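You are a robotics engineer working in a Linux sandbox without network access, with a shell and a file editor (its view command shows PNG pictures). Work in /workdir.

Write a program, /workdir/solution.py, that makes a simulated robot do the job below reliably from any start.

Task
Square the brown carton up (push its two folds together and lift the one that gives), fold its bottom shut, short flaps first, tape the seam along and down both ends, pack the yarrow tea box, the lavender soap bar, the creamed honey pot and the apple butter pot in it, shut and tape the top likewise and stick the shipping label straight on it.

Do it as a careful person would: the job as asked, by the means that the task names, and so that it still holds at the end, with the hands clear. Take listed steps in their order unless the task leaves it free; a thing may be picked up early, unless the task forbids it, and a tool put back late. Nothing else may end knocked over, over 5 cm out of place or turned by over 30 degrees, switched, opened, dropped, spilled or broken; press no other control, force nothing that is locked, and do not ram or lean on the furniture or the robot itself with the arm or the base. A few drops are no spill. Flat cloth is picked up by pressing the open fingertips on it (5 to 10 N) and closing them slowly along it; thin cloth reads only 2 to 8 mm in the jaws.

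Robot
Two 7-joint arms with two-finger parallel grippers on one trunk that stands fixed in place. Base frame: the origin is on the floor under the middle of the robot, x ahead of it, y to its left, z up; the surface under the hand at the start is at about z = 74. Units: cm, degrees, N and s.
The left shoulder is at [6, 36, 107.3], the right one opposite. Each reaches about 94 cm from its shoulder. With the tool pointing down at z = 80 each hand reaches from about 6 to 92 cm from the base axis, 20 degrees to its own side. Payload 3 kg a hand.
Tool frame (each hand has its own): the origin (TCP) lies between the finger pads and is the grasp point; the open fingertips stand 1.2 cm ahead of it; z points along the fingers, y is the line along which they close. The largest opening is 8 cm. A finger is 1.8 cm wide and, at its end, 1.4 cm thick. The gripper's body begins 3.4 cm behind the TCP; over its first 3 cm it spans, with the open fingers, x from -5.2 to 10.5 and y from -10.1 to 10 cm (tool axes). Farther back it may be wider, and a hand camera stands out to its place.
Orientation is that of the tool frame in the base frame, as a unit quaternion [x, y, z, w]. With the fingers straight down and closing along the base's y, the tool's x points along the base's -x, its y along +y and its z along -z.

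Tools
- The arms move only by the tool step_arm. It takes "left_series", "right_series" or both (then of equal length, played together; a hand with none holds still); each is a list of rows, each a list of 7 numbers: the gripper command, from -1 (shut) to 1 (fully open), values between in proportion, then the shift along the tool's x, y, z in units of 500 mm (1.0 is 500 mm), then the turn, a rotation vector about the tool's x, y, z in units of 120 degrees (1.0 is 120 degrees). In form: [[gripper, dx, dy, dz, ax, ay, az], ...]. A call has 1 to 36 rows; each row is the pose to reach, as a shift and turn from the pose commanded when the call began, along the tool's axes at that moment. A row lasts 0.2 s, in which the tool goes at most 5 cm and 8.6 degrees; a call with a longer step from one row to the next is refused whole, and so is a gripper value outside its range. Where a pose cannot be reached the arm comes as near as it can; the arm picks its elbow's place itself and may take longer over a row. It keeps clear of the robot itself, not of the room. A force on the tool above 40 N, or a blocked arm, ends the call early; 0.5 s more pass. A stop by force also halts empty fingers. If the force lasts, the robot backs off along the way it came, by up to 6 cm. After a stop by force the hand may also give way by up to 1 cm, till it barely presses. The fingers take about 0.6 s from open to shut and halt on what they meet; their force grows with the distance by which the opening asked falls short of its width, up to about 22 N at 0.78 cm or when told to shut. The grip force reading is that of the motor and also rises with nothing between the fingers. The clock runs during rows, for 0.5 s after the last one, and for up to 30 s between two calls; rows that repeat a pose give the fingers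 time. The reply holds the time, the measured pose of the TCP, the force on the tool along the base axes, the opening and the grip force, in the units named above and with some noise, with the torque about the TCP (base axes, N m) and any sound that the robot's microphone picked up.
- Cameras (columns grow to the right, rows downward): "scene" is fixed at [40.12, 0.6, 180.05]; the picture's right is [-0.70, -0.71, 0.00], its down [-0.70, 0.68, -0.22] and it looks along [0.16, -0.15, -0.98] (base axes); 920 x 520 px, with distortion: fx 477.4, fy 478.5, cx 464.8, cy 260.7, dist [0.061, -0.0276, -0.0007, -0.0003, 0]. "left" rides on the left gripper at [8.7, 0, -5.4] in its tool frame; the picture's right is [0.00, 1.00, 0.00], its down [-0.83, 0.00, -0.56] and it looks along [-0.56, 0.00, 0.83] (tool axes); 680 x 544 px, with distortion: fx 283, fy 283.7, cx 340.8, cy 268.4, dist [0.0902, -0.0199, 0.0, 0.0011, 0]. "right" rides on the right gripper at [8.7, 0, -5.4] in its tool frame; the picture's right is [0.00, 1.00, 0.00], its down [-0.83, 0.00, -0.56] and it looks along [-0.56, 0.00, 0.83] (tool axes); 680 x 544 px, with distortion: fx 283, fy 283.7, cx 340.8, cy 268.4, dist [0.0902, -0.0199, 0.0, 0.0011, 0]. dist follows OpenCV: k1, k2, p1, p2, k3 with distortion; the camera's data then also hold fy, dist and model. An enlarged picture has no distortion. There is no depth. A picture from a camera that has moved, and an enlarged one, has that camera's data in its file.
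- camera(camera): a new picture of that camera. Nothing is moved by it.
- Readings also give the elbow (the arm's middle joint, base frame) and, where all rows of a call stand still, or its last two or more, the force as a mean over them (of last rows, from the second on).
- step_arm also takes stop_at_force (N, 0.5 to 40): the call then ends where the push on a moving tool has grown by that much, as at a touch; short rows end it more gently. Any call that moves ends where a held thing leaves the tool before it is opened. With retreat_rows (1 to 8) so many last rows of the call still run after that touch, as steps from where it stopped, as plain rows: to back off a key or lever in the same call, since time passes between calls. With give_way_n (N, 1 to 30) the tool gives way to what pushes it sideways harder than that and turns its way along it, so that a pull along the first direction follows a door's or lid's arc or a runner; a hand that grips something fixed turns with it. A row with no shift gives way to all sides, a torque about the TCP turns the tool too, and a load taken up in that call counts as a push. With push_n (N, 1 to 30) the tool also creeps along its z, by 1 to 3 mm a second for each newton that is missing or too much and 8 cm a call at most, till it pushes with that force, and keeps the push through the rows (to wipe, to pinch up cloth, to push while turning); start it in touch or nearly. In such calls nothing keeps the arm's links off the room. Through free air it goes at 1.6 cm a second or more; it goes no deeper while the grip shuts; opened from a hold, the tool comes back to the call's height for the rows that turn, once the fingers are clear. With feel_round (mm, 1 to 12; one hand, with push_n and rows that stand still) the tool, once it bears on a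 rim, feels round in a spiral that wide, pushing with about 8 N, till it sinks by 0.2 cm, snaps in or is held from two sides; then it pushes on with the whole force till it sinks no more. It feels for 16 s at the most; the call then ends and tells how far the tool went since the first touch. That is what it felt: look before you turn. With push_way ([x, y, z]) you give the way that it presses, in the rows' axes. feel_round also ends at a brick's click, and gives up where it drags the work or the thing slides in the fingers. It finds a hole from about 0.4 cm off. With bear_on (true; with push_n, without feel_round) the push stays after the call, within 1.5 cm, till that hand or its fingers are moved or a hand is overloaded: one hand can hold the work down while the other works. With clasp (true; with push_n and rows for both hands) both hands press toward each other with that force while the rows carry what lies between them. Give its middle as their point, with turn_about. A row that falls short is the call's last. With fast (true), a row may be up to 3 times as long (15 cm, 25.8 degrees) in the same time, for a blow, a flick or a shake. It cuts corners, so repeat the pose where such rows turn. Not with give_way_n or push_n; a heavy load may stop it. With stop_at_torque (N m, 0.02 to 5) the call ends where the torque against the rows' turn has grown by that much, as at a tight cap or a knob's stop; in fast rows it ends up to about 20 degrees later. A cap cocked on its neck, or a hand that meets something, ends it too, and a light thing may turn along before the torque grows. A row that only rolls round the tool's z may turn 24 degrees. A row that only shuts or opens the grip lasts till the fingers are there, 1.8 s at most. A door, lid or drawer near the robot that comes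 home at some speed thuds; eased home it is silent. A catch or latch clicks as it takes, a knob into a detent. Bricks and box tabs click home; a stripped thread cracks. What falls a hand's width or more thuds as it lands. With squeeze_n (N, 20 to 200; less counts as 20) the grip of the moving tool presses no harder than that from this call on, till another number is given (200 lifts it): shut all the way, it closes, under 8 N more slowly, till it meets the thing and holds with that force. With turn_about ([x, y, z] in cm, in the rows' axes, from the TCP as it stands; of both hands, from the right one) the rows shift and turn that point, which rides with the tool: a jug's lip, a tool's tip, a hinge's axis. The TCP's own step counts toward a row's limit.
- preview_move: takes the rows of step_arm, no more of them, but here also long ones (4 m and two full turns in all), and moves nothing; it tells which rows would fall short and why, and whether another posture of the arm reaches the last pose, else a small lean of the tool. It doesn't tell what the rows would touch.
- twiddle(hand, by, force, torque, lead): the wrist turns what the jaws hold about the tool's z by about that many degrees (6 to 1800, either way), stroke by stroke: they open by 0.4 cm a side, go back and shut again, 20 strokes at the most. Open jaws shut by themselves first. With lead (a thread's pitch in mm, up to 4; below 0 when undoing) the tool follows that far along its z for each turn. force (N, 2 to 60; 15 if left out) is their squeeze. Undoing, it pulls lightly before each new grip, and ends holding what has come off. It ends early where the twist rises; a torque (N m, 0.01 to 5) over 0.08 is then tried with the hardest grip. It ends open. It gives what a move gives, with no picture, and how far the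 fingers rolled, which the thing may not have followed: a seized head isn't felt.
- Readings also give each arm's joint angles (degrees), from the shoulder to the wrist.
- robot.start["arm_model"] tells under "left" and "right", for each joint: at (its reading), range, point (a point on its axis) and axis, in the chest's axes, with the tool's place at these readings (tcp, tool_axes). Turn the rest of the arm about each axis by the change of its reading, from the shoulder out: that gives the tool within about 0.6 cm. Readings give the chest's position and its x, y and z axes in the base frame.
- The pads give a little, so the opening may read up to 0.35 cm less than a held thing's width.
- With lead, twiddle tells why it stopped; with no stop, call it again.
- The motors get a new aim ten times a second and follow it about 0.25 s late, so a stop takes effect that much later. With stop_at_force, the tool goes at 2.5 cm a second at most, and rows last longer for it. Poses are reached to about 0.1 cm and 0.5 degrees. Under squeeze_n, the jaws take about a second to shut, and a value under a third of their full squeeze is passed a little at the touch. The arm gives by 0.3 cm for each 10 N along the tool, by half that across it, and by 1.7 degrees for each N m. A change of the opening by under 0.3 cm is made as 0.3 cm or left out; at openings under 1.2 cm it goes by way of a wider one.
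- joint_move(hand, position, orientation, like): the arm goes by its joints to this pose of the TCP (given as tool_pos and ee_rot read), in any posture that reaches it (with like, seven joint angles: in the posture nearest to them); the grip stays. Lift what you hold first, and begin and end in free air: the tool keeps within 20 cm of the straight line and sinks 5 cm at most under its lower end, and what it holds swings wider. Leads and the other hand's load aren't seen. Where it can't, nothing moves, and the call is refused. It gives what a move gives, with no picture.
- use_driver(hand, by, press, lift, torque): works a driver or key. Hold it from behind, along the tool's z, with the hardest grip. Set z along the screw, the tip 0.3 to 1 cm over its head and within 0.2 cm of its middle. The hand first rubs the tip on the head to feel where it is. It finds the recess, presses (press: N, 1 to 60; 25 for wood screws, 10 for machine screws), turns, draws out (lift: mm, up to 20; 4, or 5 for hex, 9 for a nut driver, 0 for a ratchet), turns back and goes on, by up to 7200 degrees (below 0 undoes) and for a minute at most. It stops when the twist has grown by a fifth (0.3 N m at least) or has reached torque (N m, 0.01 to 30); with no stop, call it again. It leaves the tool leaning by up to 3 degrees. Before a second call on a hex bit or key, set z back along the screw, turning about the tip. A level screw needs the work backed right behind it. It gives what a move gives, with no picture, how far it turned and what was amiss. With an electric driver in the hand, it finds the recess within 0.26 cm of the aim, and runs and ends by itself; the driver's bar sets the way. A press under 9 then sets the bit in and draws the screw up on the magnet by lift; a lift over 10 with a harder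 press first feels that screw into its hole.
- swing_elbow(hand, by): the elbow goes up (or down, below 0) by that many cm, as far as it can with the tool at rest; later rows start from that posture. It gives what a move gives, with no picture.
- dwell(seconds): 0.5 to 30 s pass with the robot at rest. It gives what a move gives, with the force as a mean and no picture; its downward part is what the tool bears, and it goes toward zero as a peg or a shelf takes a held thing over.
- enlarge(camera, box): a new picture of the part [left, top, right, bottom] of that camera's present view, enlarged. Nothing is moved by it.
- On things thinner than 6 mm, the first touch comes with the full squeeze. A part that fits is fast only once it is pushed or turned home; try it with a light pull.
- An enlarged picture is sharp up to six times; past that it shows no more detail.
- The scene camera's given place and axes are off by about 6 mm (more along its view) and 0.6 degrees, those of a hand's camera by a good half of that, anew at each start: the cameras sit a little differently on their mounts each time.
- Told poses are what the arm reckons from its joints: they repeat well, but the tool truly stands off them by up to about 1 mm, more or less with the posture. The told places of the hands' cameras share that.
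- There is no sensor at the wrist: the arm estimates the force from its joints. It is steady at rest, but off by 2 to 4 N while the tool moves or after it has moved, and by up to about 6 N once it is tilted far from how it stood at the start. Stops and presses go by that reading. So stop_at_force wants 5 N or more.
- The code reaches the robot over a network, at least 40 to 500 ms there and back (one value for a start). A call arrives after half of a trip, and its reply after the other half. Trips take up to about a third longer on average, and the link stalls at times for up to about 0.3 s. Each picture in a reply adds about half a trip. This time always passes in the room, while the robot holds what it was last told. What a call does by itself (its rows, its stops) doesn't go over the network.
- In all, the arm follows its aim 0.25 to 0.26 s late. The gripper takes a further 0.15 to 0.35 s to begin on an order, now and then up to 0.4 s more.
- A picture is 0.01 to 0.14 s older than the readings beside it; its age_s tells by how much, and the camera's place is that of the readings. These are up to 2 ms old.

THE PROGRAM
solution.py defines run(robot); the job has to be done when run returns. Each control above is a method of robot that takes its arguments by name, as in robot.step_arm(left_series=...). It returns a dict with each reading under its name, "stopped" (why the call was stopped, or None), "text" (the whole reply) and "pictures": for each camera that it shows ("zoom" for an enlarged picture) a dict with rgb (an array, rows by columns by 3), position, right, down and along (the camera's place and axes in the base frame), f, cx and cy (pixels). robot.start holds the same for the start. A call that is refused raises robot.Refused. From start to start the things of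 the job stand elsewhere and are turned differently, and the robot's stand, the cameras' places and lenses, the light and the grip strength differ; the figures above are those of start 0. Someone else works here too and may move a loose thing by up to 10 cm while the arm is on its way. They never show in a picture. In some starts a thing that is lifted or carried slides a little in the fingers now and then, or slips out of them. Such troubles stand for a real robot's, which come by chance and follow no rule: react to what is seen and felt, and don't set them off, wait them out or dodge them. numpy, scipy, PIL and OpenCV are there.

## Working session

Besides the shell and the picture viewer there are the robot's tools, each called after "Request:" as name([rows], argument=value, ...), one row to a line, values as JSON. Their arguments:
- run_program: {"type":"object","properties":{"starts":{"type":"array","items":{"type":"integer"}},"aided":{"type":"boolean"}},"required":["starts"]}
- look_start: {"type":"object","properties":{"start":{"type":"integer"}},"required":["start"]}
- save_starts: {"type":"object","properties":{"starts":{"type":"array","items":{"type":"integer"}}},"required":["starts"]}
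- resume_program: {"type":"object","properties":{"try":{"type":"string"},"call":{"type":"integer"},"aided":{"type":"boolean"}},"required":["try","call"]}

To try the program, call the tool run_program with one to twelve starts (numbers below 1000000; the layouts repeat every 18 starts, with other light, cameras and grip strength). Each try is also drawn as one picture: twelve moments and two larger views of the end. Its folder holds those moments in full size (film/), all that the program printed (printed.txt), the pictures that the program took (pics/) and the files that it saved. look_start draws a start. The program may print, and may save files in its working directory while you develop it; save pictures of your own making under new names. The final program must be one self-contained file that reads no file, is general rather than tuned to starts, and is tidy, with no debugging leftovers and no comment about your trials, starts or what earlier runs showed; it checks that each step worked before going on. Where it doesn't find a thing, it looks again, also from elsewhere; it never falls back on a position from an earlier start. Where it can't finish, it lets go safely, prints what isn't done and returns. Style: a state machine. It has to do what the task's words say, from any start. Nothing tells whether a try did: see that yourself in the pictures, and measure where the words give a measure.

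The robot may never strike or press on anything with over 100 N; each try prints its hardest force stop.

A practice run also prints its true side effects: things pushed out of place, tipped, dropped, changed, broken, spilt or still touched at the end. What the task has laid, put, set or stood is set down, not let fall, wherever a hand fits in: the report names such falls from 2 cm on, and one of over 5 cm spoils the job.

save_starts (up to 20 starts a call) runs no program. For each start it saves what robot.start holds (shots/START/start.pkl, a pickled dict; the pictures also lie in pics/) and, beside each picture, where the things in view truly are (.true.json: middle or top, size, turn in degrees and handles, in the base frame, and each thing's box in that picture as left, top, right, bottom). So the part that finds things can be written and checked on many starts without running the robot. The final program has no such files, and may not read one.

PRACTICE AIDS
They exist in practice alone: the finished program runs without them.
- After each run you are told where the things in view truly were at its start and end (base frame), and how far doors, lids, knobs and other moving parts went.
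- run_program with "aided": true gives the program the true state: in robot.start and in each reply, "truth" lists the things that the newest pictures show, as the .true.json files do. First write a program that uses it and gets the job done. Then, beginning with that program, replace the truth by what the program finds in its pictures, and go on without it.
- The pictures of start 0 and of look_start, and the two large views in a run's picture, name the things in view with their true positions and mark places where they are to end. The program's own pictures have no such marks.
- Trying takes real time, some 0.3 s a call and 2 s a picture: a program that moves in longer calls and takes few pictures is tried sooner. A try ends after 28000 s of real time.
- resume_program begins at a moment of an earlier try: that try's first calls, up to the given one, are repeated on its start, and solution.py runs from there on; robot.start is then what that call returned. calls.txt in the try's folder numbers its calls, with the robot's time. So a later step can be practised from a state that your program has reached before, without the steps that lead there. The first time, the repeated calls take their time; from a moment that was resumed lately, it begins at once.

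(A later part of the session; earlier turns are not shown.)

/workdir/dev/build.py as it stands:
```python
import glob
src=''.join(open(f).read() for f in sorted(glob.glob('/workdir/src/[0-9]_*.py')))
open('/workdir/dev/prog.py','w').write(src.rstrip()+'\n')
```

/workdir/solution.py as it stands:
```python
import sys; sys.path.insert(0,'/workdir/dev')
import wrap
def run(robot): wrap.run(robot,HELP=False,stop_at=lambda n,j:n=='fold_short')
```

Request:
run_program(starts=[1018,1019,1013,1025], aided=true)

```text
start 1018: the program ran to its end; ended at 210 s after 59 calls; force stops 0; side effects: none; picture: runs/078_start1018/film.png
truly, at the start (base frame, cm): brown carton middle [51.9, -9.3, 74.2], turned -76.0 degrees; yarrow tea box middle [66.7, 28.5, 75.8], turned 173.0 degrees; brown carton inside top [47.5, -10.5, 82.8], turned -76.0 degrees; lavender soap bar middle [58.1, 17.7, 75.3], turned -165.0 degrees; creamed honey pot middle [44.5, 11.7, 76.0], turned -168.0 degrees; apple butter pot middle [46.5, 28.1, 76.0], turned 136.0 degrees; shipping label middle [77.3, 21.2, 81.5], turned -92.0 degrees; brown carton back top flap middle [65.2, -23.5, 75.2], turned to 0.0 degrees (shut 90.0, open 0.0); brown carton back wall middle [56.1, -25.8, 75.2], turned to 178.0 degrees (shut 90.0, open 0.0); brown carton right top flap middle [65.7, -27.0, 74.5], turned to -0.0 degrees (shut 90.0, open 0.0); brown carton right wall middle [57.0, -29.2, 74.5], turned to 2.0 degrees (shut 90.0, open 0.0); brown carton front top flap middle [60.9, -7.0, 74.2], turned to 0.0 degrees (shut 90.0, open 0.0); brown carton left top flap middle [59.7, -3.7, 74.9], turned to 0.0 degrees (shut 90.0, open 0.0); brown carton back bottom flap middle [47.0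, -28.1, 75.2], turned to 0.0 degrees (shut 90.0, open 0.0); brown carton left wall middle [51.0, -5.9, 74.9], turned to 2.0 degrees (shut 90.0, open 0.0); brown carton right bottom flap middle [48.3, -31.4, 74.5], turned to -0.0 degrees (shut 90.0, open 0.0)
truly, at the end (base frame, cm): brown carton middle [45.4, -17.1, 87.6], turned -120.0 degrees; yarrow tea box middle [66.7, 28.5, 75.8], turned 173.0 degrees; brown carton inside top [52.9, -21.4, 92.1], turned -120.0 degrees; lavender soap bar middle [58.1, 17.7, 75.3], turned -165.0 degrees; creamed honey pot middle [44.5, 11.7, 76.0], turned -168.0 degrees; apple butter pot middle [46.5, 28.1, 76.0], turned 136.0 degrees; shipping label middle [77.3, 21.2, 81.5], turned -92.0 degrees; brown carton front bottom flap middle [41.9, -15.0, 94.3], turned to -69.0 degrees (shut 90.0, open 0.0); brown carton back bottom flap middle [64.4, -27.0, 94.1], turned to -70.7 degrees (shut 90.0, open 0.0); brown carton right bottom flap middle [47.0, -31.5, 96.6], turned to 0.0 degrees (shut 90.0, open 0.0); brown carton left bottom flap middle [59.3, -10.5, 96.6], turned to -0.0 degrees (shut 90.0, open 0.0); brown carton back wall middle [60.9, -24.9, 87.6], turned to 86.6 degrees (shut 90.0, open 0.0); brown carton right wall middle [47.0, -31.5, 87.6], turned to 93.4 degrees (shut 90.0, open 0.0); brown carton left wall middle [59.3, -10.5, 87.6], turned to 93.4 degrees (shut 90.0, open 0.0); brown carton back top flap middle [60.9, -24.9, 78.3], turned to 0.3 degrees (shut 90.0, open 0.0); brown carton front top flap middle [45.4, -17.1, 78.3], turned to 0.1 degrees (shut 90.0, open 0.0)
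truly, parts that move: brown carton back top flap turns from 90 (shut) to 0 (open) degrees: 0 at the start, -0.3 to 0.3 on the way, 0.3 at the end; brown carton back wall turns from 90 (shut) to 0 (open) degrees: 178 at the start, 45 to 178 on the way, 86.6 at the end; brown carton right top flap turns from 90 (shut) to 0 (open) degrees: -0 at the start, -0 to -0 on the way, 0 at the end; brown carton right wall turns from 90 (shut) to 0 (open) degrees: 2 at the start, 2 to 135 on the way, 93.4 at the end; brown carton front top flap turns from 90 (shut) to 0 (open) degrees: 0 at the start, -0.3 to 0.4 on the way, 0.1 at the end; brown carton left top flap turns from 90 (shut) to 0 (open) degrees: 0 at the start, 0 to 0 on the way, -0 at the end; brown carton back bottom flap turns from 90 (shut) to 0 (open) degrees: 0 at the start, -119.6 to 0 on the way, -70.7 at the end; brown carton left wall turns from 90 (shut) to 0 (open) degrees: 2 at the start, 2 to 135 on the way, 93.4 at the end
Not done: shutting and taping its bottom
Not done: packing the yarrow tea box
Not done: packing the lavender soap bar
Not done: packing the creamed honey pot
Not done: packing the apple butter pot
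Not done: shutting and taping its top
Not done: sticking the label on straight

start 1019: the program ran to its end; ended at 203 s after 70 calls; force stops 0; side effects: none; picture: runs/078_start1019/film.png
truly, at the start (base frame, cm): brown carton middle [58.7, -9.7, 74.2], turned -85.0 degrees; yarrow tea box middle [61.8, 33.3, 75.8], turned 178.0 degrees; brown carton inside top [54.3, -10.1, 82.8], turned -85.0 degrees; lavender soap bar middle [71.1, 12.4, 75.3], turned 124.0 degrees; creamed honey pot middle [52.0, 14.6, 76.0], turned 72.0 degrees; apple butter pot middle [50.4, 30.9, 76.0], turned 98.0 degrees; shipping label middle [85.3, 16.8, 81.5], turned -74.0 degrees; brown carton back wall middle [60.1, -26.7, 75.2], turned to 178.0 degrees (shut 90.0, open 0.0); brown carton back bottom flap middle [50.7, -27.4, 75.2], turned to 0.0 degrees (shut 90.0, open 0.0); brown carton back top flap middle [69.4, -25.9, 75.2], turned to 0.0 degrees (shut 90.0, open 0.0); brown carton front bottom flap middle [49.4, -10.5, 74.2], turned to 0.0 degrees (shut 90.0, open 0.0); brown carton left wall middle [58.4, -6.2, 74.9], turned to 2.0 degrees (shut 90.0, open 0.0); brown carton left bottom flap middle [49.5, -7.0, 74.9], turned to 0.0 degrees (shut 90.0, open 0.0); brown carton front top flap middle [68.1, -9.0, 74.2], turned to 0.0 degrees (shut 90.0, open 0.0); brown carton left top flap middle [67.4, -5.5, 74.9], turned to 0.0 degrees (shut 90.0, open 0.0); carton leaflet middle [92.3, -14.6, 87.3], turned -84.0 degrees
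truly, at the end (base frame, cm): brown carton middle [50.2, -5.1, 87.6], turned -120.0 degrees; yarrow tea box middle [61.8, 33.3, 75.8], turned 178.0 degrees; brown carton inside top [57.7, -9.4, 92.1], turned -120.0 degrees; lavender soap bar middle [70.7, 20.1, 75.3], turned 124.0 degrees; creamed honey pot middle [52.0, 14.6, 76.0], turned 72.0 degrees; apple butter pot middle [50.4, 30.9, 76.0], turned 98.0 degrees; shipping label middle [85.3, 16.8, 81.5], turned -74.0 degrees; brown carton front bottom flap middle [46.7, -3.0, 94.2], turned to -69.3 degrees (shut 90.0, open 0.0); brown carton back bottom flap middle [69.1, -15.0, 94.2], turned to -70.1 degrees (shut 90.0, open 0.0); brown carton right bottom flap middle [51.8, -19.5, 96.6], turned to -0.0 degrees (shut 90.0, open 0.0); brown carton left bottom flap middle [64.0, 1.5, 96.6], turned to -0.0 degrees (shut 90.0, open 0.0); brown carton back wall middle [65.6, -13.0, 87.6], turned to 86.9 degrees (shut 90.0, open 0.0); brown carton right wall middle [51.8, -19.6, 87.6], turned to 93.1 degrees (shut 90.0, open 0.0); brown carton left wall middle [64.0, 1.5, 87.6], turned to 93.1 degrees (shut 90.0, open 0.0); brown carton back top flap middle [65.6, -13.0, 78.3], turned to 0.7 degrees (shut 90.0, open 0.0); brown carton front top flap middle [50.2, -5.1, 78.3], turned to -0.1 degrees (shut 90.0, open 0.0)
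truly, parts that move: brown carton back wall turns from 90 (shut) to 0 (open) degrees: 178 at the start, 45 to 178 on the way, 86.9 at the end; brown carton back bottom flap turns from 90 (shut) to 0 (open) degrees: 0 at the start, -119.2 to 0 on the way, -70.1 at the end; brown carton back top flap turns from 90 (shut) to 0 (open) degrees: 0 at the start, 0 to 0.8 on the way, 0.7 at the end; brown carton front bottom flap turns from 90 (shut) to 0 (open) degrees: 0 at the start, -118 to 0.1 on the way, -69.3 at the end; brown carton left wall turns from 90 (shut) to 0 (open) degrees: 2 at the start, 2 to 135 on the way, 93.1 at the end; brown carton left bottom flap turns from 90 (shut) to 0 (open) degrees: 0 at the start, 0 to 0 on the way, -0 at the end; brown carton front top flap turns from 90 (shut) to 0 (open) degrees: 0 at the start, -0.4 to 0.3 on the way, -0.1 at the end; brown carton left top flap turns from 90 (shut) to 0 (open) degrees: 0 at the start, 0 to 0 on the way, -0 at the end
Not done: shutting and taping its bottom
Not done: packing the yarrow tea box
Not done: packing the lavender soap bar
Not done: packing the creamed honey pot
Not done: packing the apple butter pot
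Not done: shutting and taping its top
Not done: sticking the label on straight

start 1013: the program ran to its end; ended at 191 s after 69 calls; force stops 0; side effects: none; picture: runs/078_start1013/film.png
truly, at the start (base frame, cm): brown carton middle [71.5, -13.3, 74.2], turned -92.0 degrees; yarrow tea box middle [65.4, 6.7, 75.8], turned -138.0 degrees; brown carton inside top [67.0, -13.1, 82.8], turned -92.0 degrees; lavender soap bar middle [77.8, 8.4, 75.3], turned 158.0 degrees; creamed honey pot middle [59.5, 16.3, 76.0], turned 4.0 degrees; apple butter pot middle [67.4, 19.2, 76.0], turned -19.0 degrees; shipping label middle [89.0, 8.6, 81.5], turned -98.0 degrees; brown carton back bottom flap middle [61.4, -29.9, 75.2], turned to 0.0 degrees (shut 90.0, open 0.0); brown carton right bottom flap middle [61.7, -33.4, 74.5], turned to -0.0 degrees (shut 90.0, open 0.0); brown carton front bottom flap middle [62.1, -12.9, 74.2], turned to 0.0 degrees (shut 90.0, open 0.0); brown carton left bottom flap middle [62.7, -9.4, 74.9], turned to 0.0 degrees (shut 90.0, open 0.0); brown carton back wall middle [70.8, -30.3, 75.2], turned to 178.0 degrees (shut 90.0, open 0.0); brown carton left wall middle [71.6, -9.8, 74.9], turned to 2.0 degrees (shut 90.0, open 0.0); brown carton back top flap middle [80.2, -30.7, 75.2], turned to 0.0 degrees (shut 90.0, open 0.0)
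truly, at the end (base frame, cm): brown carton middle [54.9, -6.4, 87.6], turned -120.0 degrees; yarrow tea box middle [57.1, 28.3, 75.8], turned -138.0 degrees; brown carton inside top [62.4, -10.8, 92.1], turned -120.0 degrees; lavender soap bar middle [77.8, 8.4, 75.3], turned 158.0 degrees; creamed honey pot middle [59.5, 16.3, 76.0], turned 4.0 degrees; apple butter pot middle [67.4, 19.2, 76.0], turned -19.0 degrees; shipping label middle [89.0, 8.6, 81.5], turned -98.0 degrees; brown carton front bottom flap middle [51.5, -4.5, 94.5], turned to -65.1 degrees (shut 90.0, open 0.0); brown carton back bottom flap middle [73.6, -17.0, 93.8], turned to -74.8 degrees (shut 90.0, open 0.0); brown carton left bottom flap middle [68.5, -0.1, 96.6], turned to -0.0 degrees (shut 90.0, open 0.0); brown carton right bottom flap middle [56.3, -21.2, 96.6], turned to 0.0 degrees (shut 90.0, open 0.0); brown carton back wall middle [70.0, -15.0, 87.6], turned to 89.5 degrees (shut 90.0, open 0.0); brown carton left wall middle [68.5, -0.1, 87.6], turned to 90.5 degrees (shut 90.0, open 0.0); brown carton right wall middle [56.4, -21.3, 87.6], turned to 90.5 degrees (shut 90.0, open 0.0); brown carton back top flap middle [69.9, -14.9, 78.3], turned to 1.4 degrees (shut 90.0, open 0.0); brown carton front top flap middle [54.9, -6.4, 78.3], turned to 0.6 degrees (shut 90.0, open 0.0)
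truly, parts that move: brown carton back bottom flap turns from 90 (shut) to 0 (open) degrees: 0 at the start, -126.9 to 0 on the way, -74.8 at the end; brown carton right bottom flap turns from 90 (shut) to 0 (open) degrees: -0 at the start, -0 to -0 on the way, 0 at the end; brown carton front bottom flap turns from 90 (shut) to 0 (open) degrees: 0 at the start, -111.3 to 0.1 on the way, -65.1 at the end; brown carton left bottom flap turns from 90 (shut) to 0 (open) degrees: 0 at the start, 0 to 0 on the way, -0 at the end; brown carton back wall turns from 90 (shut) to 0 (open) degrees: 178 at the start, 45 to 178 on the way, 89.5 at the end; brown carton left wall turns from 90 (shut) to 0 (open) degrees: 2 at the start, 2 to 135 on the way, 90.5 at the end; brown carton back top flap turns from 90 (shut) to 0 (open) degrees: 0 at the start, -0.4 to 4.6 on the way, 1.4 at the end; brown carton right wall turns from 90 (shut) to 0 (open) degrees: 2 at the start, 2 to 135 on the way, 90.5 at the end
Not done: shutting and taping its bottom
Not done: packing the yarrow tea box
Not done: packing the lavender soap bar
Not done: packing the creamed honey pot
Not done: packing the apple butter pot
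Not done: shutting and taping its top
Not done: sticking the label on straight

start 1025: the program ran to its end; ended at 177 s after 58 calls; force stops 0; side effects: none; picture: runs/078_start1025/film.png
truly, at the start (base frame, cm): brown carton middle [55.4, -20.5, 74.2], turned -72.0 degrees; yarrow tea box middle [54.6, 3.3, 75.8], turned 146.0 degrees; brown carton inside top [51.2, -21.9, 82.8], turned -72.0 degrees; lavender soap bar middle [52.6, 15.3, 75.3], turned 149.0 degrees; creamed honey pot middle [37.8, 7.0, 76.0], turned -73.0 degrees; apple butter pot middle [52.6, 24.6, 76.0], turned -83.0 degrees; shipping label middle [73.6, 12.8, 81.5], turned -121.0 degrees; brown carton left bottom flap middle [45.8, -19.9, 74.9], turned to 0.0 degrees (shut 90.0, open 0.0); brown carton front bottom flap middle [46.5, -23.4, 74.2], turned to 0.0 degrees (shut 90.0, open 0.0); brown carton left wall middle [54.4, -17.2, 74.9], turned to 2.0 degrees (shut 90.0, open 0.0); brown carton left top flap middle [62.9, -14.4, 74.9], turned to 0.0 degrees (shut 90.0, open 0.0); brown carton front top flap middle [64.4, -17.6, 74.2], turned to 0.0 degrees (shut 90.0, open 0.0); label feeder middle [75.8, 11.4, 77.7], turned -121.0 degrees; brown carton back bottom flap middle [51.7, -39.5, 75.2], turned to 0.0 degrees (shut 90.0, open 0.0); brown carton back wall middle [60.6, -36.7, 75.2], turned to 178.0 degrees (shut 90.0, open 0.0); brown carton right bottom flap middle [53.1, -42.8, 74.5], turned to -0.0 degrees (shut 90.0, open 0.0)
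truly, at the end (base frame, cm): brown carton middle [43.9, -18.0, 87.6], turned -112.0 degrees; yarrow tea box middle [54.6, 3.3, 75.8], turned 146.0 degrees; brown carton inside top [52.0, -21.3, 92.1], turned -112.0 degrees; lavender soap bar middle [52.6, 15.3, 75.3], turned 149.0 degrees; apple butter pot middle [52.6, 24.6, 76.0], turned -83.0 degrees; shipping label middle [73.6, 12.8, 81.5], turned -121.0 degrees; brown carton front bottom flap middle [40.2, -16.5, 94.2], turned to -70.1 degrees (shut 90.0, open 0.0); brown carton back bottom flap middle [64.0, -25.8, 94.0], turned to -72.6 degrees (shut 90.0, open 0.0); brown carton right bottom flap middle [47.5, -32.5, 96.6], turned to 0.0 degrees (shut 90.0, open 0.0); brown carton left bottom flap middle [56.6, -9.9, 96.6], turned to 0.0 degrees (shut 90.0, open 0.0); brown carton back wall middle [60.1, -24.3, 87.6], turned to 89.3 degrees (shut 90.0, open 0.0); brown carton right wall middle [47.5, -32.5, 87.6], turned to 90.7 degrees (shut 90.0, open 0.0); brown carton left wall middle [56.6, -9.9, 87.6], turned to 90.7 degrees (shut 90.0, open 0.0); brown carton back top flap middle [60.1, -24.3, 78.3], turned to 0.6 degrees (shut 90.0, open 0.0); brown carton front top flap middle [44.0, -18.1, 78.3], turned to 0.6 degrees (shut 90.0, open 0.0); brown carton right top flap middle [47.5, -32.5, 78.7], turned to 0.0 degrees (shut 90.0, open 0.0)
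truly, parts that move: brown carton left bottom flap turns from 90 (shut) to 0 (open) degrees: 0 at the start, 0 to 0 on the way, 0 at the end; brown carton front bottom flap turns from 90 (shut) to 0 (open) degrees: 0 at the start, -119.4 to 0.4 on the way, -70.1 at the end; brown carton left wall turns from 90 (shut) to 0 (open) degrees: 2 at the start, 2 to 135 on the way, 90.7 at the end; brown carton left top flap turns from 90 (shut) to 0 (open) degrees: 0 at the start, 0 to 0 on the way, 0 at the end; brown carton front top flap turns from 90 (shut) to 0 (open) degrees: 0 at the start, 0 to 0.8 on the way, 0.6 at the end; brown carton back bottom flap turns from 90 (shut) to 0 (open) degrees: 0 at the start, -123.6 to 0 on the way, -72.6 at the end; brown carton back wall turns from 90 (shut) to 0 (open) degrees: 178 at the start, 45 to 178 on the way, 89.3 at the end; brown carton right bottom flap turns from 90 (shut) to 0 (open) degrees: -0 at the start, -0 to -0 on the way, 0 at the end
Not done: shutting and taping its bottom
Not done: packing the yarrow tea box
Not done: packing the lavender soap bar
Not done: packing the creamed honey pot
Not done: packing the apple butter pot
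Not done: shutting and taping its top
Not done: sticking the label on straight
```

```bash
cd /workdir; for r in runs/078*; do echo $r; grep -v '^    #\|  plan' $r/log.txt | sed -n '/^open_up/,$p' | awk '/^  look/{l=$0;next} {if(l)print l; l=""; print}' | cut -c1-120; done
```

```text
runs/078_start1013
open_up call 25 t62 real 200
  look 7 carton seen 71.6 -13.3 -93.0 13 | true 71.5 -13.2 -92.6 14 | 6s
square call 34 t86 real 271
  look 9 carton seen 71.1 -21.8 -92.9 100 | true 71.2 -20.1 -92.7 93 | 5s BAD
stand call 46 t132 real 373
  look 11 carton seen 61.9 -8.7 72.8 91 -2 0 0 -0 | true 61.9 -8.9 72.1 90 0 -0 0 0 | 5s
spread call 56 t162 real 465
  look 13 carton seen 62.5 -10.8 60.0 90 -74 0 -64 -1 | true 62.4 -10.7 60.1 90 -75 -0 -65 0 | 5s
fold_short call 69 t191 real 533
end call 69 t191 real 533
runs/078_start1018
open_up call 16 t60 real 200
  look 6 carton seen 54.1 -9.8 -90.4 13 | true 54.1 -9.7 -90.2 14 | 8s
square call 24 t86 real 269
  look 8 carton seen 54.1 -13.8 -90.4 94 | true 54.2 -13.6 -90.2 94 | 8s
stand call 35 t135 real 376
  look 10 carton seen 53.0 -20.8 71.6 91 -3 0 -1 1 | true 52.9 -20.9 71.6 90 0 -0 0 0 | 7s
spread call 45 t170 real 471
  look 12 carton seen 53.1 -21.0 60.0 93 -70 -1 -67 -1 | true 53.1 -21.0 59.6 94 -71 -0 -69 0 | 8s
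fold_short call 59 t208 real 554
end call 59 t208 real 554
runs/078_start1019
open_up call 25 t65 real 233
  look 7 carton seen 58.7 -9.5 -85.1 13 | true 58.7 -9.4 -85.4 14 | 6s
square call 34 t91 real 302
  look 9 carton seen 59.5 -16.7 -84.2 94 | true 59.4 -16.5 -84.7 94 | 6s
stand call 46 t138 real 418
  look 11 carton seen 57.6 -9.0 71.4 90 -1 -0 1 2 | true 57.6 -8.9 71.8 90 0 -0 0 -0 | 6s
spread call 56 t169 real 496
  look 13 carton seen 57.9 -9.0 60.1 93 -69 1 -70 -1 | true 57.9 -9.0 59.9 93 -70 -0 -69 -0 | 7s
fold_short call 70 t202 real 579
end call 70 t202 real 579
runs/078_start1025
open_up call 16 t54 real 202
  look 6 carton seen 49.8 -21.7 -91.5 13 | true 49.8 -21.7 -91.3 14 | 6s
square call 24 t75 real 262
  look 8 carton seen 49.8 -25.8 -92.2 94 | true 49.9 -25.6 -92.0 94 | 5s
stand call 35 t120 real 363
  look 10 carton seen 52.0 -20.8 72.9 89 -1 1 0 1 | true 52.0 -21.0 72.4 89 0 0 0 0 | 5s
spread call 44 t147 real 450
  look 12 carton seen 52.1 -21.1 68.0 90 -72 1 -69 -0 | true 52.0 -21.2 68.1 91 -73 0 -70 0 | 6s
fold_short call 58 t177 real 518
end call 58 t177 real 518
```

```bash
cd /workdir; python3 dev/build.py; cp dev/prog.py solution.py; cp dev/prog.py versions/v2.py; wc solution.py; ls runs | tail -5; free -g; nproc; df -h /workdir | tail -1
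```

```text
  2283  12964 109661 solution.py
077_start1013
078_start1013
078_start1018
078_start1019
078_start1025
               total        used        free      shared  buff/cache   available
Mem:               3           0           3           0           0           3
Swap:              0           0           0
2
/dev/vda        252G  8.5G   73G  11% /
```

```bash
cd /workdir; cat src/6_job.py
```

```text
# -------------------------------------------------------------------------------------------- the job

TRIES = 6
STAND_YAWS = (72, 78, 84, 90)
SURVEY_POSES = [{LEFT: ((64, 16, 112), 0, 22), RIGHT: ((64, -52, 112), 0, 22)},
                {LEFT: ((64, 2, 110), -85, 10), RIGHT: ((64, -32, 110), 85, 10)},
                {LEFT: ((52, 24, 118), -30, 15), RIGHT: ((52, -40, 118), 30, 15)}]


def is_for_a_good(trouble):
    """Whether the trouble is only that one of the goods stands in the way."""
    return isinstance(trouble, Blocked) and trouble.name in KINDS


def cheapest(options, plan_for, enough=3):
    """Of the first few options that can be planned, the one with the cheapest plan, and that plan."""
    plans, troubles = [], [Cramped("there is no place for the move")]
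    for option in options:
        try:
            plans.append((option, plan_for(option)))
        except Trouble as trouble:
            troubles.append(trouble)
        if len(plans) == enough:
            break
    if not plans:
        raise max(troubles[::-1], key=is_for_a_good)
    return min(plans, key=lambda entry: entry[1].cost)


def squaring_moves(gaping, along, stand):
    squared = square_up(gaping, along)
    return [squared, stand_up(squared.goal, stand)]


def opening_moves(flat, stand):
    gaping = push_folds(flat)
    return [gaping, *squaring_moves(gaping.goal, 6, stand)]


def standing_moves(stand, fold):
    return [stand_up(Carton(stand.x, stand.y - 3, -90, corner=92), stand), spread_long_flaps(stand, fold)]


def folding_moves(fold):
    """The short flaps have to be within reach even if the carton lags behind the hands that bring it."""
    lagging = fold.put(fold.at(0.5, -1.5, 0), **LONG_SPREAD)
    return [fold_short_flaps(lagging), spread_long_flaps(replace(fold, stance=UPRIGHT, yaw=20), fold),
            fold_short_flaps(replace(lagging, stance=UPRIGHT, yaw=fold.yaw - 8))]


def taping_moves(fold, tape, gun):
    shut = [fold_long_flaps(replace(fold, stance=stance, **LONG_SPREAD, **SHORT_SHUT), tape)
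            for stance in (INVERTED, UPRIGHT)]
    taped = [whole_taping(move.goal, gun, gun) for move in shut]
    turned = turn_over(taped[0].goal, tape)
    return [*shut, *taped, turned, spread_long_flaps(turned.goal, fold)]


def room_for(moves):
    """The balls near the table that cover the hands and the carton in these moves."""
    balls = np.vstack([part for move in moves for part in (swept(move.legs, move.opening), move.carton_balls())])
    return balls[balls[:, 2] - balls[:, 3] < TABLE + 7]


def grasp_yaws(good):
    """The yaws at which the left hand can take the good."""
    yaws = range(-210, 91, 30) if good.kind.round else wrap(good.yaw, 180) + np.array([-180, 0, 180])
    return [yaw for yaw in yaws if -240 < yaw < 110]


def moving_ways(good, goal):
    return [Way(yaw, yaw + goal.yaw - good.yaw, lean, 9)
            for lean, yaw in product((good.kind.lean, 0, 30), grasp_yaws(good))]


def packing_ways(good, carton):
    return [Way(yaw, carton.yaw - 270, good.kind.lean, 23) for yaw in grasp_yaws(good)]


def place_in(carton, name, under=None):
    return Good(*carton.at(0, KINDS[name].aside, 0)[:2], carton.yaw + 90, name, under.top if under else TABLE + CARD)


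def jaws_for(good):
    return good.kind.size[1] + 1.8


class Job:
    """The states are the methods from `survey` on. Each one does a step and looks at the result; `next_state` then
    tells from what was seen which step is due, so a step that did not work is done again."""

    def __init__(self, robot):
        self.robot, self.things = robot, {}
        self.rig = Rig(robot, self.things)
        self.mounts = {hand: np.zeros(6) for hand in HANDS}
        self.flat_site = self.stand_site = self.fold_site = self.tape_site = self.gun_home = self.keep_out = None
        self.packed, self.taped, self.label = {}, [], None
        self.in_way, self.needed, self.put_off = None, np.empty((0, 4)), set()
        self.carton_guesses, self.new_tape, self.pressed, self.finished = [], False, False, False
        self.tries, self.attempt = Counter(), 0

    @property
    def carton(self):
        return self.things[CARTON]

    @property
    def gun(self):
        return self.things[GUN]

    def run(self):
        state = self.survey
        while not self.finished:
            self.attempt = self.tries[self.step(state)]
            self.tries[self.step(state)] += 1
            if self.attempt >= TRIES * (4 if state in (self.make_room, self.recover, self.finish) else 1):
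                self.finished, state = state == self.finish, self.finish
                continue
            try:
                state = state() or self.next_state()
            except Trouble as trouble:
                print(f"{state.__name__}: {trouble}")
                state = self.state_after(trouble, state)
        for part in self.not_done():
            print("Not done:", part)

    def step(self, state):
        return state.__name__, len(self.packed), len(self.taped)

    def may_try(self, state):
        """Whether a step that the job can do without has tries left."""
        return self.tries[self.step(state)] < TRIES - 2

    def next_state(self):
        carton, to_pack = self.carton, self.taped and len(self.packed) < len(KINDS)
        if self.new_tape:
            return self.inspect
        tend_gun = {Gun.ON_EDGE: self.tip_gun, Gun.FLIPPED: self.flip_gun}.get(self.gun.roll, self.put_gun_back)
        if (self.gun.roll or not self.gun.is_near(self.gun_home, 3, 15, 360)) and self.may_try(tend_gun):
            return tend_gun
        if carton.stance == LYING:
            unhandy = (name for name in KINDS if name not in self.put_off and not self.is_handy(self.things[name]))
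            self.in_way = next(unhandy, None)
            if self.in_way:
                return self.make_room
            if carton.corner < 10:
                return self.open_up if carton.is_near(self.flat_site, 2.5, 5) else self.lay_out
            return self.square if carton.corner < 82 else self.stand
        if carton.stance == INVERTED and INVERTED in self.taped:
            return self.turn
        if UPRIGHT in self.taped:
            return self.finish if self.pressed else self.press if self.label else self.stick
        if carton.sealed:
            return self.tape
        if min(carton.left, carton.right) > 25 and not to_pack:
            is_ready = min(carton.left, carton.right) > 37 and carton.lines_up_with(self.tape_site)
            return self.tape if is_ready else self.fold_long
        if min(carton.far, carton.near) > 82 and not to_pack:
            return self.fold_long
        if not carton.is_spread:
            return self.spread
        if abs(carton.aside_to(self.fold_site)) > 2.5 and self.may_try(self.move_back):
            return self.move_back
        return self.pack if to_pack else self.fold_short

    def state_after(self, trouble, state):
        if state in (self.survey, self.inspect, self.finish):
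            return state
        if is_for_a_good(trouble):
            self.in_way, self.needed = trouble.name, trouble.balls
            return self.make_room
        if state == self.make_room and not isinstance(trouble, (Moved, Lost)):
            flat_in_way = isinstance(trouble, Blocked) and trouble.name == CARTON and self.carton.corner < 10
            open_in_way = isinstance(trouble, Cramped) and self.carton.is_spread
            if (flat_in_way or open_in_way) and self.may_try(self.move_aside):
                return self.move_aside
            self.put_off.add(self.in_way)
        if isinstance(trouble, Cramped) and state in (self.open_up, self.square) and self.carton.corner < 45:
            return self.lay_out if self.may_try(self.lay_out) else self.recover
        if isinstance(trouble, Cramped) and self.may_try(self.move_back):
            adrift = self.carton.stance == INVERTED and not self.carton.is_near(self.tape_site, 1.5, 4)
            if state == self.fold_short or (state == self.tape and adrift):
                return self.move_back
        return self.next_state() if isinstance(trouble, Moved) else self.recover

    def not_done(self):
        stands = CARTON in self.things and self.carton.stance != LYING
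        straight = self.pressed and abs(wrap(self.label.yaw - self.carton.yaw, 180)) < 5
        parts = {"squaring the carton up": stands, "shutting and taping its bottom": INVERTED in self.taped,
                 **{f"packing the {name}": name in self.packed for name in KINDS},
                 "shutting and taping its top": UPRIGHT in self.taped, "sticking the label on straight": straight}
        return [part for part, done in parts.items() if not done]

    # ---- looking

    def views(self):
        balls = np.vstack([part for hand in HANDS for part in self.rig.balls(hand)])
        pictures = {hand: self.robot.camera(camera=hand)["pictures"][hand] for hand in HANDS}
        return [View(pictures[hand], self.mounts[hand], balls) for hand in HANDS]

    def views_all_round(self):
        views = []
        for poses in SURVEY_POSES[:2 + (self.attempt > 0)]:
            self.rig.bring({hand: self.rig.natural(hand, Pose(np.array(place, float), leaning(-heading(yaw), lean)))
                            for hand, (place, yaw, lean) in poses.items()})
            views += self.views()
        return views

    def look(self, *names, angles=()):
        """Finds the named things anew, and any loose thing that has left its place in sight."""
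        views = self.views()
        for name in [*names, *(name for name in (GUN, *KINDS) if name in self.things and name not in names)]:
            thing, others = self.things[name], shapes_of(self.things, [name])
            if name in names or (is_in_sight(thing, views, others) and not is_there(thing, views, others, 0.5)):
                seen = locate(thing, views, others, angles=angles * (name == CARTON))
                if seen and (name in names or not seen.is_near(thing, 1.5, 10)):
                    self.things[name] = seen
                elif name in names:
                    raise Lost(f"the {name} is not in sight")
        return views

    def find_carton(self, views):
        """Finds the carton in any of the shapes that its last move may have left it in."""
        others = shapes_of(self.things, [CARTON])
        fits = [locate(guess, views, others, angles=guess.ANGLES) for guess in self.carton_guesses or [self.carton]]
        if not any(fits):
            raise Lost("the carton is not in sight")
        self.things[CARTON] = max(filter(None, fits), key=lambda fit: merits(fit, views, others).mean())
        self.carton_guesses = []

    def find_gun(self):
        """Looks down on the gun's end of the bench, and finds the gun there whichever way it lies."""
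        views, others, beyond_reach = [], shapes_of(self.things, [GUN]), max(self.gun_home.x - 60, 0)
        for place, yaw in (((-4, -8, 110), 0), ((0, 8, 110), -60)):
            pose = Pose(self.gun_home.place + place - beyond_reach * X, leaning(-heading(yaw), 20 - beyond_reach))
            self.rig.bring({RIGHT: self.rig.natural(RIGHT, pose), LEFT: self.rig.rest_posture(LEFT)})
            views += self.views()
        fits = [locate(replace(self.gun_home, roll=roll), views, others, (24, 30), 180) for roll in Gun.RESTS]
        self.things[GUN] = max(filter(None, fits), key=lambda fit: merits(fit, views, others).mean(), default=self.gun)

    def approach(self, plan, openings, *names):
        """Brings the hands to the start of a move, and looks from there whether the plan still holds."""
        before = dict(self.things)
        self.rig.grip(openings)
        self.rig.begin(plan)
        self.look(*names)
        for name, thing in self.things.items():
            if not thing.is_near(before[name], 2, 8):
                raise Moved(f"the {name} has moved")

    # ---- planning

    def check_way(self, name, balls):
        """Makes sure that the thing comes up against no other where these balls are."""
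        now = self.things[name].balls()
        for other, thing in sorted(self.things.items(), key=lambda entry: entry[0] in KINDS):
            if other not in (name, BENCH) and room(balls, thing.blocks()) < min(0.8, room(now, thing.blocks()) - 0.2):
                raise Blocked(other, balls)

    def plan_move(self, move):
        self.check_way(CARTON, move.carton_balls())
        return self.rig.plan(move.legs, move.opening, move.touching, move.start)

    def cost_of(self, moves):
        """What it costs the arms to make the moves and to clear the goods away for them."""
        balls, goods = room_for(moves), {name: self.things.pop(name) for name in KINDS}
        try:
            return (sum(self.plan_move(move).cost for move in moves)
                    + 8 * sum(room(balls, good.blocks()) < 0.5 for good in goods.values()))
        except Trouble:
            return np.inf
        finally:
            self.things.update(goods)

    def choose_sites(self):
        """Picks where on the bench the carton is opened, is stood up, has its short flaps folded and is taped."""
        def ranked(sites, moves_at, start=None):
            costs = [self.cost_of(moves_at(site)) + 0.15 * np.linalg.norm(site.place - (start or site).place)
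                     for site in sites]
            if min(costs) == np.inf:
                raise Cramped("the bench has no room for the carton")
            return [sites[i] for i in np.argsort(costs) if costs[i] < np.inf]

        edge, gun = self.things[BENCH].x, self.gun_home
        xs = np.clip(60, edge + 10, max(edge + 12, 48)) + np.array([0, 4, 8])
        flats = [Carton(x + 1, y, -90) for x, y in product(xs, range(-34, -9, 3))]
        folds = [Carton(x, y, yaw, INVERTED, 90) for x, y, yaw in product(xs, range(-29, -8, 4), (60, 52))]
        for fold in ranked(folds, folding_moves):
            stands, across = [replace(fold, yaw=yaw) for yaw in STAND_YAWS], heading((fold.yaw + 20) / 2 + 90)
            tapes = [fold.put(fold.place + aside * across, yaw=20) for aside in (0, -4, 4, -8)]
            tapes = [site for site in tapes if site.x >= xs[0]]
            with suppress(Cramped):
                stand = ranked(stands, lambda site: standing_moves(site, fold))[0]
                tape = ranked(tapes, lambda site: taping_moves(fold, site, gun), fold)[0]
                flat = ranked(flats, lambda site: opening_moves(site, stand), self.carton)[0]
                self.flat_site, self.stand_site, self.fold_site, self.tape_site = flat, stand, fold, tape
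                self.keep_out = room_for([*opening_moves(flat, stand), spread_long_flaps(stand, fold),
                                          *folding_moves(fold), *taping_moves(fold, tape, gun)])
                return
        raise Trouble("the bench has no room for the carton")

    def plan_take(self, good, carton=None):
        """A plan to take the good if it stood there, with the carton as it is or as given."""
        return cheapest(moving_ways(good, good),
< truncated lines 304-377 >
...e, 4)
            gun = self.gun_home
        finally:
            self.things[GUN] = gun
        self.look(GUN)

    def plan_carry(self, name, goal, way):
        good = self.things[name]
        reach, lift, lower, leave = carry(good, goal, way)
        self.rig.check(reach + lift, jaws_for(good), [name])
        return self.rig.plan(reach + lift + lower + leave, jaws_for(good), [name] + [CARTON] * (goal.foot > TABLE))

    def carry_good(self, name, goal_for, way):
        """Takes the good, sees how it sits in the fingers, sets it down at its goal and finds it there."""
        good, planned = self.things[name], goal_for()
        reach, lift, lower, _ = carry(good, planned, way)
        self.take(LEFT, reach, good.kind.size[1], squeeze_n=20)
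        self.rig.perform(*lift)
        shift = self.rig.aim[LEFT].p - lower[-1].poses[LEFT][-1].p
        nominal = HeldGood(*(planned.place + shift)[:2], planned.yaw, name, planned.foot + shift[2] - 0.15)
        self.things[name] = nominal
        try:
            views = self.look(*[CARTON] * (planned.foot > TABLE))
        finally:
            self.things[name] = good
        held, goal = locate(nominal, views, [], (3, 3), 10) or nominal, goal_for()
        aim = goal.put(goal.place + nominal.place - held.place, yaw=goal.yaw + nominal.yaw - held.yaw,
                       foot=goal.foot + nominal.foot - held.foot)
        _, _, lower, leave = carry(good, aim, way)
        self.set_down(LEFT, lower, jaws_for(good), leave)
        self.things[name] = goal
        self.look(name)

    def free_places(self, good):
        """Places on the bench where the good is clear of the work and of the other things, the best first."""
        bench, places, needed = self.things[BENCH], [], np.vstack([self.keep_out, self.needed])
        others = [block for name, thing in self.things.items() if name not in (good.name, BENCH)
                  for block in thing.blocks()]
        turns = (0,) if good.kind.round else (0, -45, 45, -90, 90)
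        for x, y, by in product(np.arange(bench.x + 5, 80, 2), np.arange(-10, bench.y - 5, 2), turns):
            place = good.put((x, y), yaw=good.yaw + by)
            near, out = room(place.balls(), others), room(needed, place.blocks())
            if near > 1.2 and out > 1.2 and not place.is_near(good, 3, 90):
                effort = 0.08 * np.linalg.norm(place.place - good.place) + 0.03 * abs(by)
                places.append((effort - min(near, 5) - 0.5 * min(out, 4), place))
        return (place for _, place in sorted(places, key=lambda entry: entry[0]) if self.is_handy(place))

    def slide_free(self, name):
        """Slides a good that the left hand cannot take to where it can, or else toward that hand."""
        good, bench = self.things[name], self.things[BENCH]
        shoulder = {hand: self.rig.arms[hand].points[0] * [1, 1, 0] for hand in HANDS}

        def plan_slide(goal, hand, roll, yaw):
            return self.rig.plan(slide(good, goal, hand, yaw, roll), OPEN if roll else SHUT, [name])

        def plan_for(option):
            goal, is_last = option
            self.check_way(name, np.vstack([where.balls() for where in good.way_to(goal)]))
            if is_last:
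                self.plan_take(goal.put(goal.place + 1.5 * unit(good.place - goal.place)))
            return plan_slide(goal, hand, roll, yaw)

        def distance(where):
            return np.linalg.norm(where.place - shoulder[LEFT])

        holds = [(hand, 0, yaw - 90 * SIDE[hand]) for hand, yaw in product(HANDS, range(-120, 181, 30))]
        try:
            (hand, roll, yaw), _ = cheapest(holds, lambda hold: plan_slide(good, *hold), len(holds))
        except Trouble:
            if good.kind.round:
                raise
            holds = [(hand, 14 * side, yaw_of(good.place - shoulder[hand]) - 90 * side)
                     for hand, side in product(HANDS, (1, -1))]
            (hand, roll, yaw), _ = cheapest(holds, lambda hold: plan_slide(good, *hold))
        goals = [good.put(good.place + far * heading(180 + side * off))
                 for far, off, side in product(range(4, 29, 3), range(5, 100, 10), (-1, 1))]
        goals = [goal for goal in goals if goal.x > bench.x + 6 and goal.y < bench.y - 6]
        nearer = sorted((goal for goal in goals if distance(goal) < distance(good) - 3), key=distance)
        (goal, _), plan = cheapest([*product(goals, [True]), *product(nearer, [False])], plan_for, 1)
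        self.approach(plan, {hand: OPEN if roll else SHUT}, name)
        self.rig.perform(*slide(self.things[name], goal, hand, yaw, roll))
        self.rig.trail, self.things[name] = [], goal
        self.rig.grip({hand: OPEN})
        self.look(name)

    def can_take(self, name):
        """Whether the hand gets at the good, or would once another good is out of its way."""
        try:
            return bool(self.plan_take(self.things[name]))
        except Trouble as trouble:
            if is_for_a_good(trouble):
                raise
            return False

    # ---- states

    def survey(self):
        self.things.update(survey(self.views_all_round(), self.mounts))
        for name in (BENCH, CARTON, GUN, FEEDER, *KINDS):
            if name not in self.things:
                raise Lost(f"the {name} is not in sight")
        self.gun_home = self.gun
        self.choose_sites()

    def lay_out(self):
        self.drag_to(self.flat_site)

    def move_aside(self):
        """The carton gives way to the hand that has to get at a good."""
        carton, good = self.carton, self.things[self.in_way]
        if carton.stance == LYING:
            return self.drag_to(carton.put(carton.place - 8 * Y, yaw=-90))
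        away = -np.sign(carton.aside_to(good))
        far, _ = cheapest(range(1, 13), lambda far: self.plan_take(good, carton.put(carton.at(0, away * far, 0))), 1)
        self.shove_by(away * (far + 1))
        return self.make_room

    def move_back(self):
        """Brings the carton to the site that it has missed or has left for a good's sake."""
        if self.carton.is_spread:
            self.shove_by(max(self.carton.aside_to(self.fold_site), 1, key=abs))
        else:
            self.work(lambda: [shift_inverted(self.carton, self.tape_site)])

    def make_room(self):
        name, good = self.in_way, self.things[self.in_way]
        if not self.can_take(name):
            return self.slide_free(name)
        options = ((goal, way) for goal in self.free_places(good) for way in moving_ways(good, goal))
        (goal, way), plan = cheapest(options, lambda option: self.plan_carry(name, *option), 6)
        self.approach(plan, {LEFT: jaws_for(good)}, name)
        self.carry_good(name, lambda: goal, way)
        return None

    def open_up(self):
        self.work(lambda: [push_folds(self.carton, 0.15 * self.attempt)])

    def square(self):
        ways = [9, 6, 3] if self.carton.corner < 45 else [0]
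        ways.sort(key=lambda along: np.floor(self.cost_of(squaring_moves(self.carton, along, self.stand_site)) / 4))
        self.work(lambda: [square_up(self.carton, along, 10 + 6 * self.attempt) for along in ways])

    def stand(self):
        self.work(lambda: [stand_up(self.carton, replace(self.fold_site, yaw=yaw)) for yaw in STAND_YAWS])

    def spread(self):
        self.work(lambda: [spread_long_flaps(self.carton, self.fold_site, lean) for lean in (15, 0, -15)])

    def fold_short(self):
        self.work(lambda: [fold_short_flaps(self.carton, 8 + 7 * self.attempt)])

    def fold_long(self):
        self.work(lambda: [fold_long_flaps(self.carton, self.tape_site, 18 + 4 * self.attempt)])

    def tape(self):
        if self.gun.roll:
            raise Trouble("the tape gun lies the wrong way up")
        plan = self.plan_move(whole_taping(self.carton, self.gun, self.gun_home))
        self.approach(plan, {LEFT: OPEN, RIGHT: GUN_JAWS}, GUN, CARTON)
        with self.holding_gun(self.carton):
            try:
                self.run_tape()
            except Trouble as trouble:
                if RIGHT not in self.rig.held:
                    raise
                print(f"tape: {trouble}")
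                self.rig.perform(Leg({hand: [self.rig.aim[hand].raised(12)] for hand in HANDS}, 1.5))

    def put_gun_back(self):
        plan = self.rig.plan(sum(fetch_gun(self.gun, self.gun_home), []), GUN_JAWS, [GUN])
        self.approach(plan, {RIGHT: GUN_JAWS}, GUN)
        with self.holding_gun():
            pass

    def tip_gun(self):
        hold, plan = cheapest(product((0, 180), (0, -25, 30)),
                              lambda hold: self.rig.plan(sum(tip_gun(self.gun, *hold), []), OPEN, [GUN]))
        self.approach(plan, {RIGHT: OPEN}, GUN)
        reach, lean, leave = tip_gun(self.gun, *hold)
        self.take(RIGHT, reach, 5.3, squeeze_n=20)
        self.rig.perform(*lean)
        self.let_go(RIGHT, OPEN, leave)
        self.find_gun()

    def flip_gun(self):
        home = self.gun_home
        goals = [home.put(home.at(-6, aside, 0), yaw=home.yaw + by) for aside, by in ((6, 0), (6, -30), (0, -15))]
        way, plan = cheapest(product(goals, (1, -1), (1, -1)),
                             lambda way: self.rig.plan(sum(flip_gun(self.gun, *way), []), GUN_JAWS, [GUN]), 8)
        self.approach(plan, {RIGHT: GUN_JAWS}, GUN)
        reach, lift, lower, leave = flip_gun(self.gun, *way)
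        self.take(RIGHT, reach, 2.2, squeeze_n=20)
        self.rig.perform(*lift)
        self.set_down(RIGHT, lower, GUN_JAWS, leave)
        self.things[GUN] = way[0]
        self.find_gun()

    def run_tape(self):
        """That the roller bears is told on a wall by the wrist's give or the tape's sound, on the lid by the force."""
        rig = self.rig
        rig.perform(*tape_seam(self.carton).hover)
        self.look(CARTON)
        carton = self.carton
        self.carton_guesses = [replace(carton, sealed=False, **LONG_AJAR), replace(carton, sealed=True, **ALL_SHUT)]
        self.new_tape = True
        rig.perform(*tape_seam(carton).to_far_end)
        shift = rig.creep(RIGHT, -0.2 * carton.ahead, lambda: rig.give(RIGHT, ROLLER) @ carton.ahead > 0.45)
        rig.perform(*tape_seam(carton, shift).to_lid)
        free = rig.force(RIGHT)[2]
        shift += rig.creep(RIGHT, -0.1 * Z, lambda: rig.force(RIGHT)[2] - free > 8)
        rig.perform(*tape_seam(carton, shift).far_half)
        rig.grip({LEFT: 4})
        rig.perform(*tape_seam(carton, shift).to_near_end)
        borne = max(min(rig.give(RIGHT, ROLLER) @ carton.ahead, 0) - 0.4, -0.55)
        for stretch in ("on_near_end", "down_near_end"):
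            rig.sounds = ""
            rig.perform(*getattr(tape_seam(carton, shift), stretch))
            shift += rig.creep(RIGHT, 0.15 * carton.ahead,
                               lambda: "rip" in rig.sounds or rig.give(RIGHT, ROLLER) @ carton.ahead < borne)
        taping, rig.sounds = tape_seam(carton, shift), ""
        for cut in taping.cuts:
            if "snap" not in rig.sounds:
                rig.perform(cut)
        rig.perform(*taping.leave)

    def inspect(self):
        """Looks at the tape from both ends of the carton."""
        self.rig.come_free()
        views = []
        for end in (1, -1):
            watches = [watch_end(self.carton, hand, end, *spot) for spot, hand in product(((17, 15), (12, 10)), HANDS)]
            self.rig.begin(cheapest(watches, lambda legs: self.rig.plan(legs, OPEN, []), 2)[1])
            views += self.views()
        self.find_carton(views)
        self.new_tape = False
        if self.carton.sealed and tape_shows(self.carton, views):
            self.taped.append(self.carton.stance)

    def turn(self):
        self.work(lambda: [turn_over(self.carton, replace(self.tape_site, yaw=yaw)) for yaw in (20, 12)])

    def pack(self):
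        def place():
            return place_in(self.carton, name, self.packed.get(KINDS[name].rests_on))

        name = list(KINDS)[len(self.packed)]
        good = self.things[name]
        try:
            way, plan = cheapest(packing_ways(good, self.carton), lambda way: self.plan_carry(name, place(), way), 12)
        except Trouble as trouble:
            raise trouble if is_for_a_good(trouble) else Blocked(name, np.empty((0, 4)))
        self.approach(plan, {LEFT: jaws_for(good)}, name)
        self.carry_good(name, place, way)
        self.packed[name] = self.things.pop(name)

    def stick(self):
        (reach, peel), (lay, leave) = peel_label(self.things[FEEDER]), lay_label(self.carton)
        self.approach(self.rig.plan(reach + peel + lay + leave, 2.7, [FEEDER, CARTON]), {LEFT: 2.7}, FEEDER)
        reach, peel = peel_label(self.things[FEEDER])
        self.rig.perform(*reach)
        self.rig.grip({LEFT: SHUT}, squeeze_n=200)
        self.rig.perform(*peel)
        feeder = self.things[FEEDER]
        if is_there(Label(feeder.x, feeder.y, feeder.yaw), self.views(), [], 0.5):
            raise Trouble("the label is still on its feeder")
        self.rig.perform(*lay_label(self.carton)[0][:1])
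        self.look(CARTON)
        lay, leave = lay_label(self.carton)
        self.rig.perform(*lay[1:])
        self.rig.grip({LEFT: 1.0})
        self.rig.trail = []
        self.label = Label(*self.carton.at(0, LABEL_ASIDE, 0)[:2], self.carton.yaw, self.carton.lid + 0.05)
        self.rig.perform(*leave)

    def press(self):
        def find_label():
            seen = locate(self.label, self.look(CARTON), [], (6, 6))
            if not seen:
                raise Lost("the label is not on the carton")
            return seen

        self.rig.grip({LEFT: OPEN})
        come, dabs, go = press_label(self.label)
        self.rig.begin(self.rig.plan([*come, *sum(dabs, ()), *go], SHUT, [CARTON]))
        self.label = find_label()
        come, dabs, go = press_label(self.label)
        self.rig.grip({LEFT: SHUT})
        self.rig.perform(*come)
        for near, down, up in dabs:
            self.rig.perform(near)
            self.rig.feel(down, 8)
            self.rig.perform(up)
        self.rig.perform(*go)
        self.rig.grip({LEFT: OPEN})
        self.rig.trail = []
        self.label, self.pressed = find_label(), True

    def recover(self):
        """Frees the hands, and looks for the loose things from several sides: near their last places, then all over."""
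        self.rig.come_free()
        views = self.views_all_round()
        self.find_carton(views)
        for name in [name for name in KINDS if name in self.things]:
            others = shapes_of(self.things, [name])
            seen = locate(self.things[name], views, others) or search_bench(name, self.things[BENCH], views, others)
            if not seen:
                raise Lost(f"the {name} is not in sight")
            self.things[name] = seen
        self.find_gun()

    def finish(self):
        self.rig.come_free()
        self.rig.rest()
        self.finished = True
        return self.finish


def run(robot):
    Job(robot).run()
```

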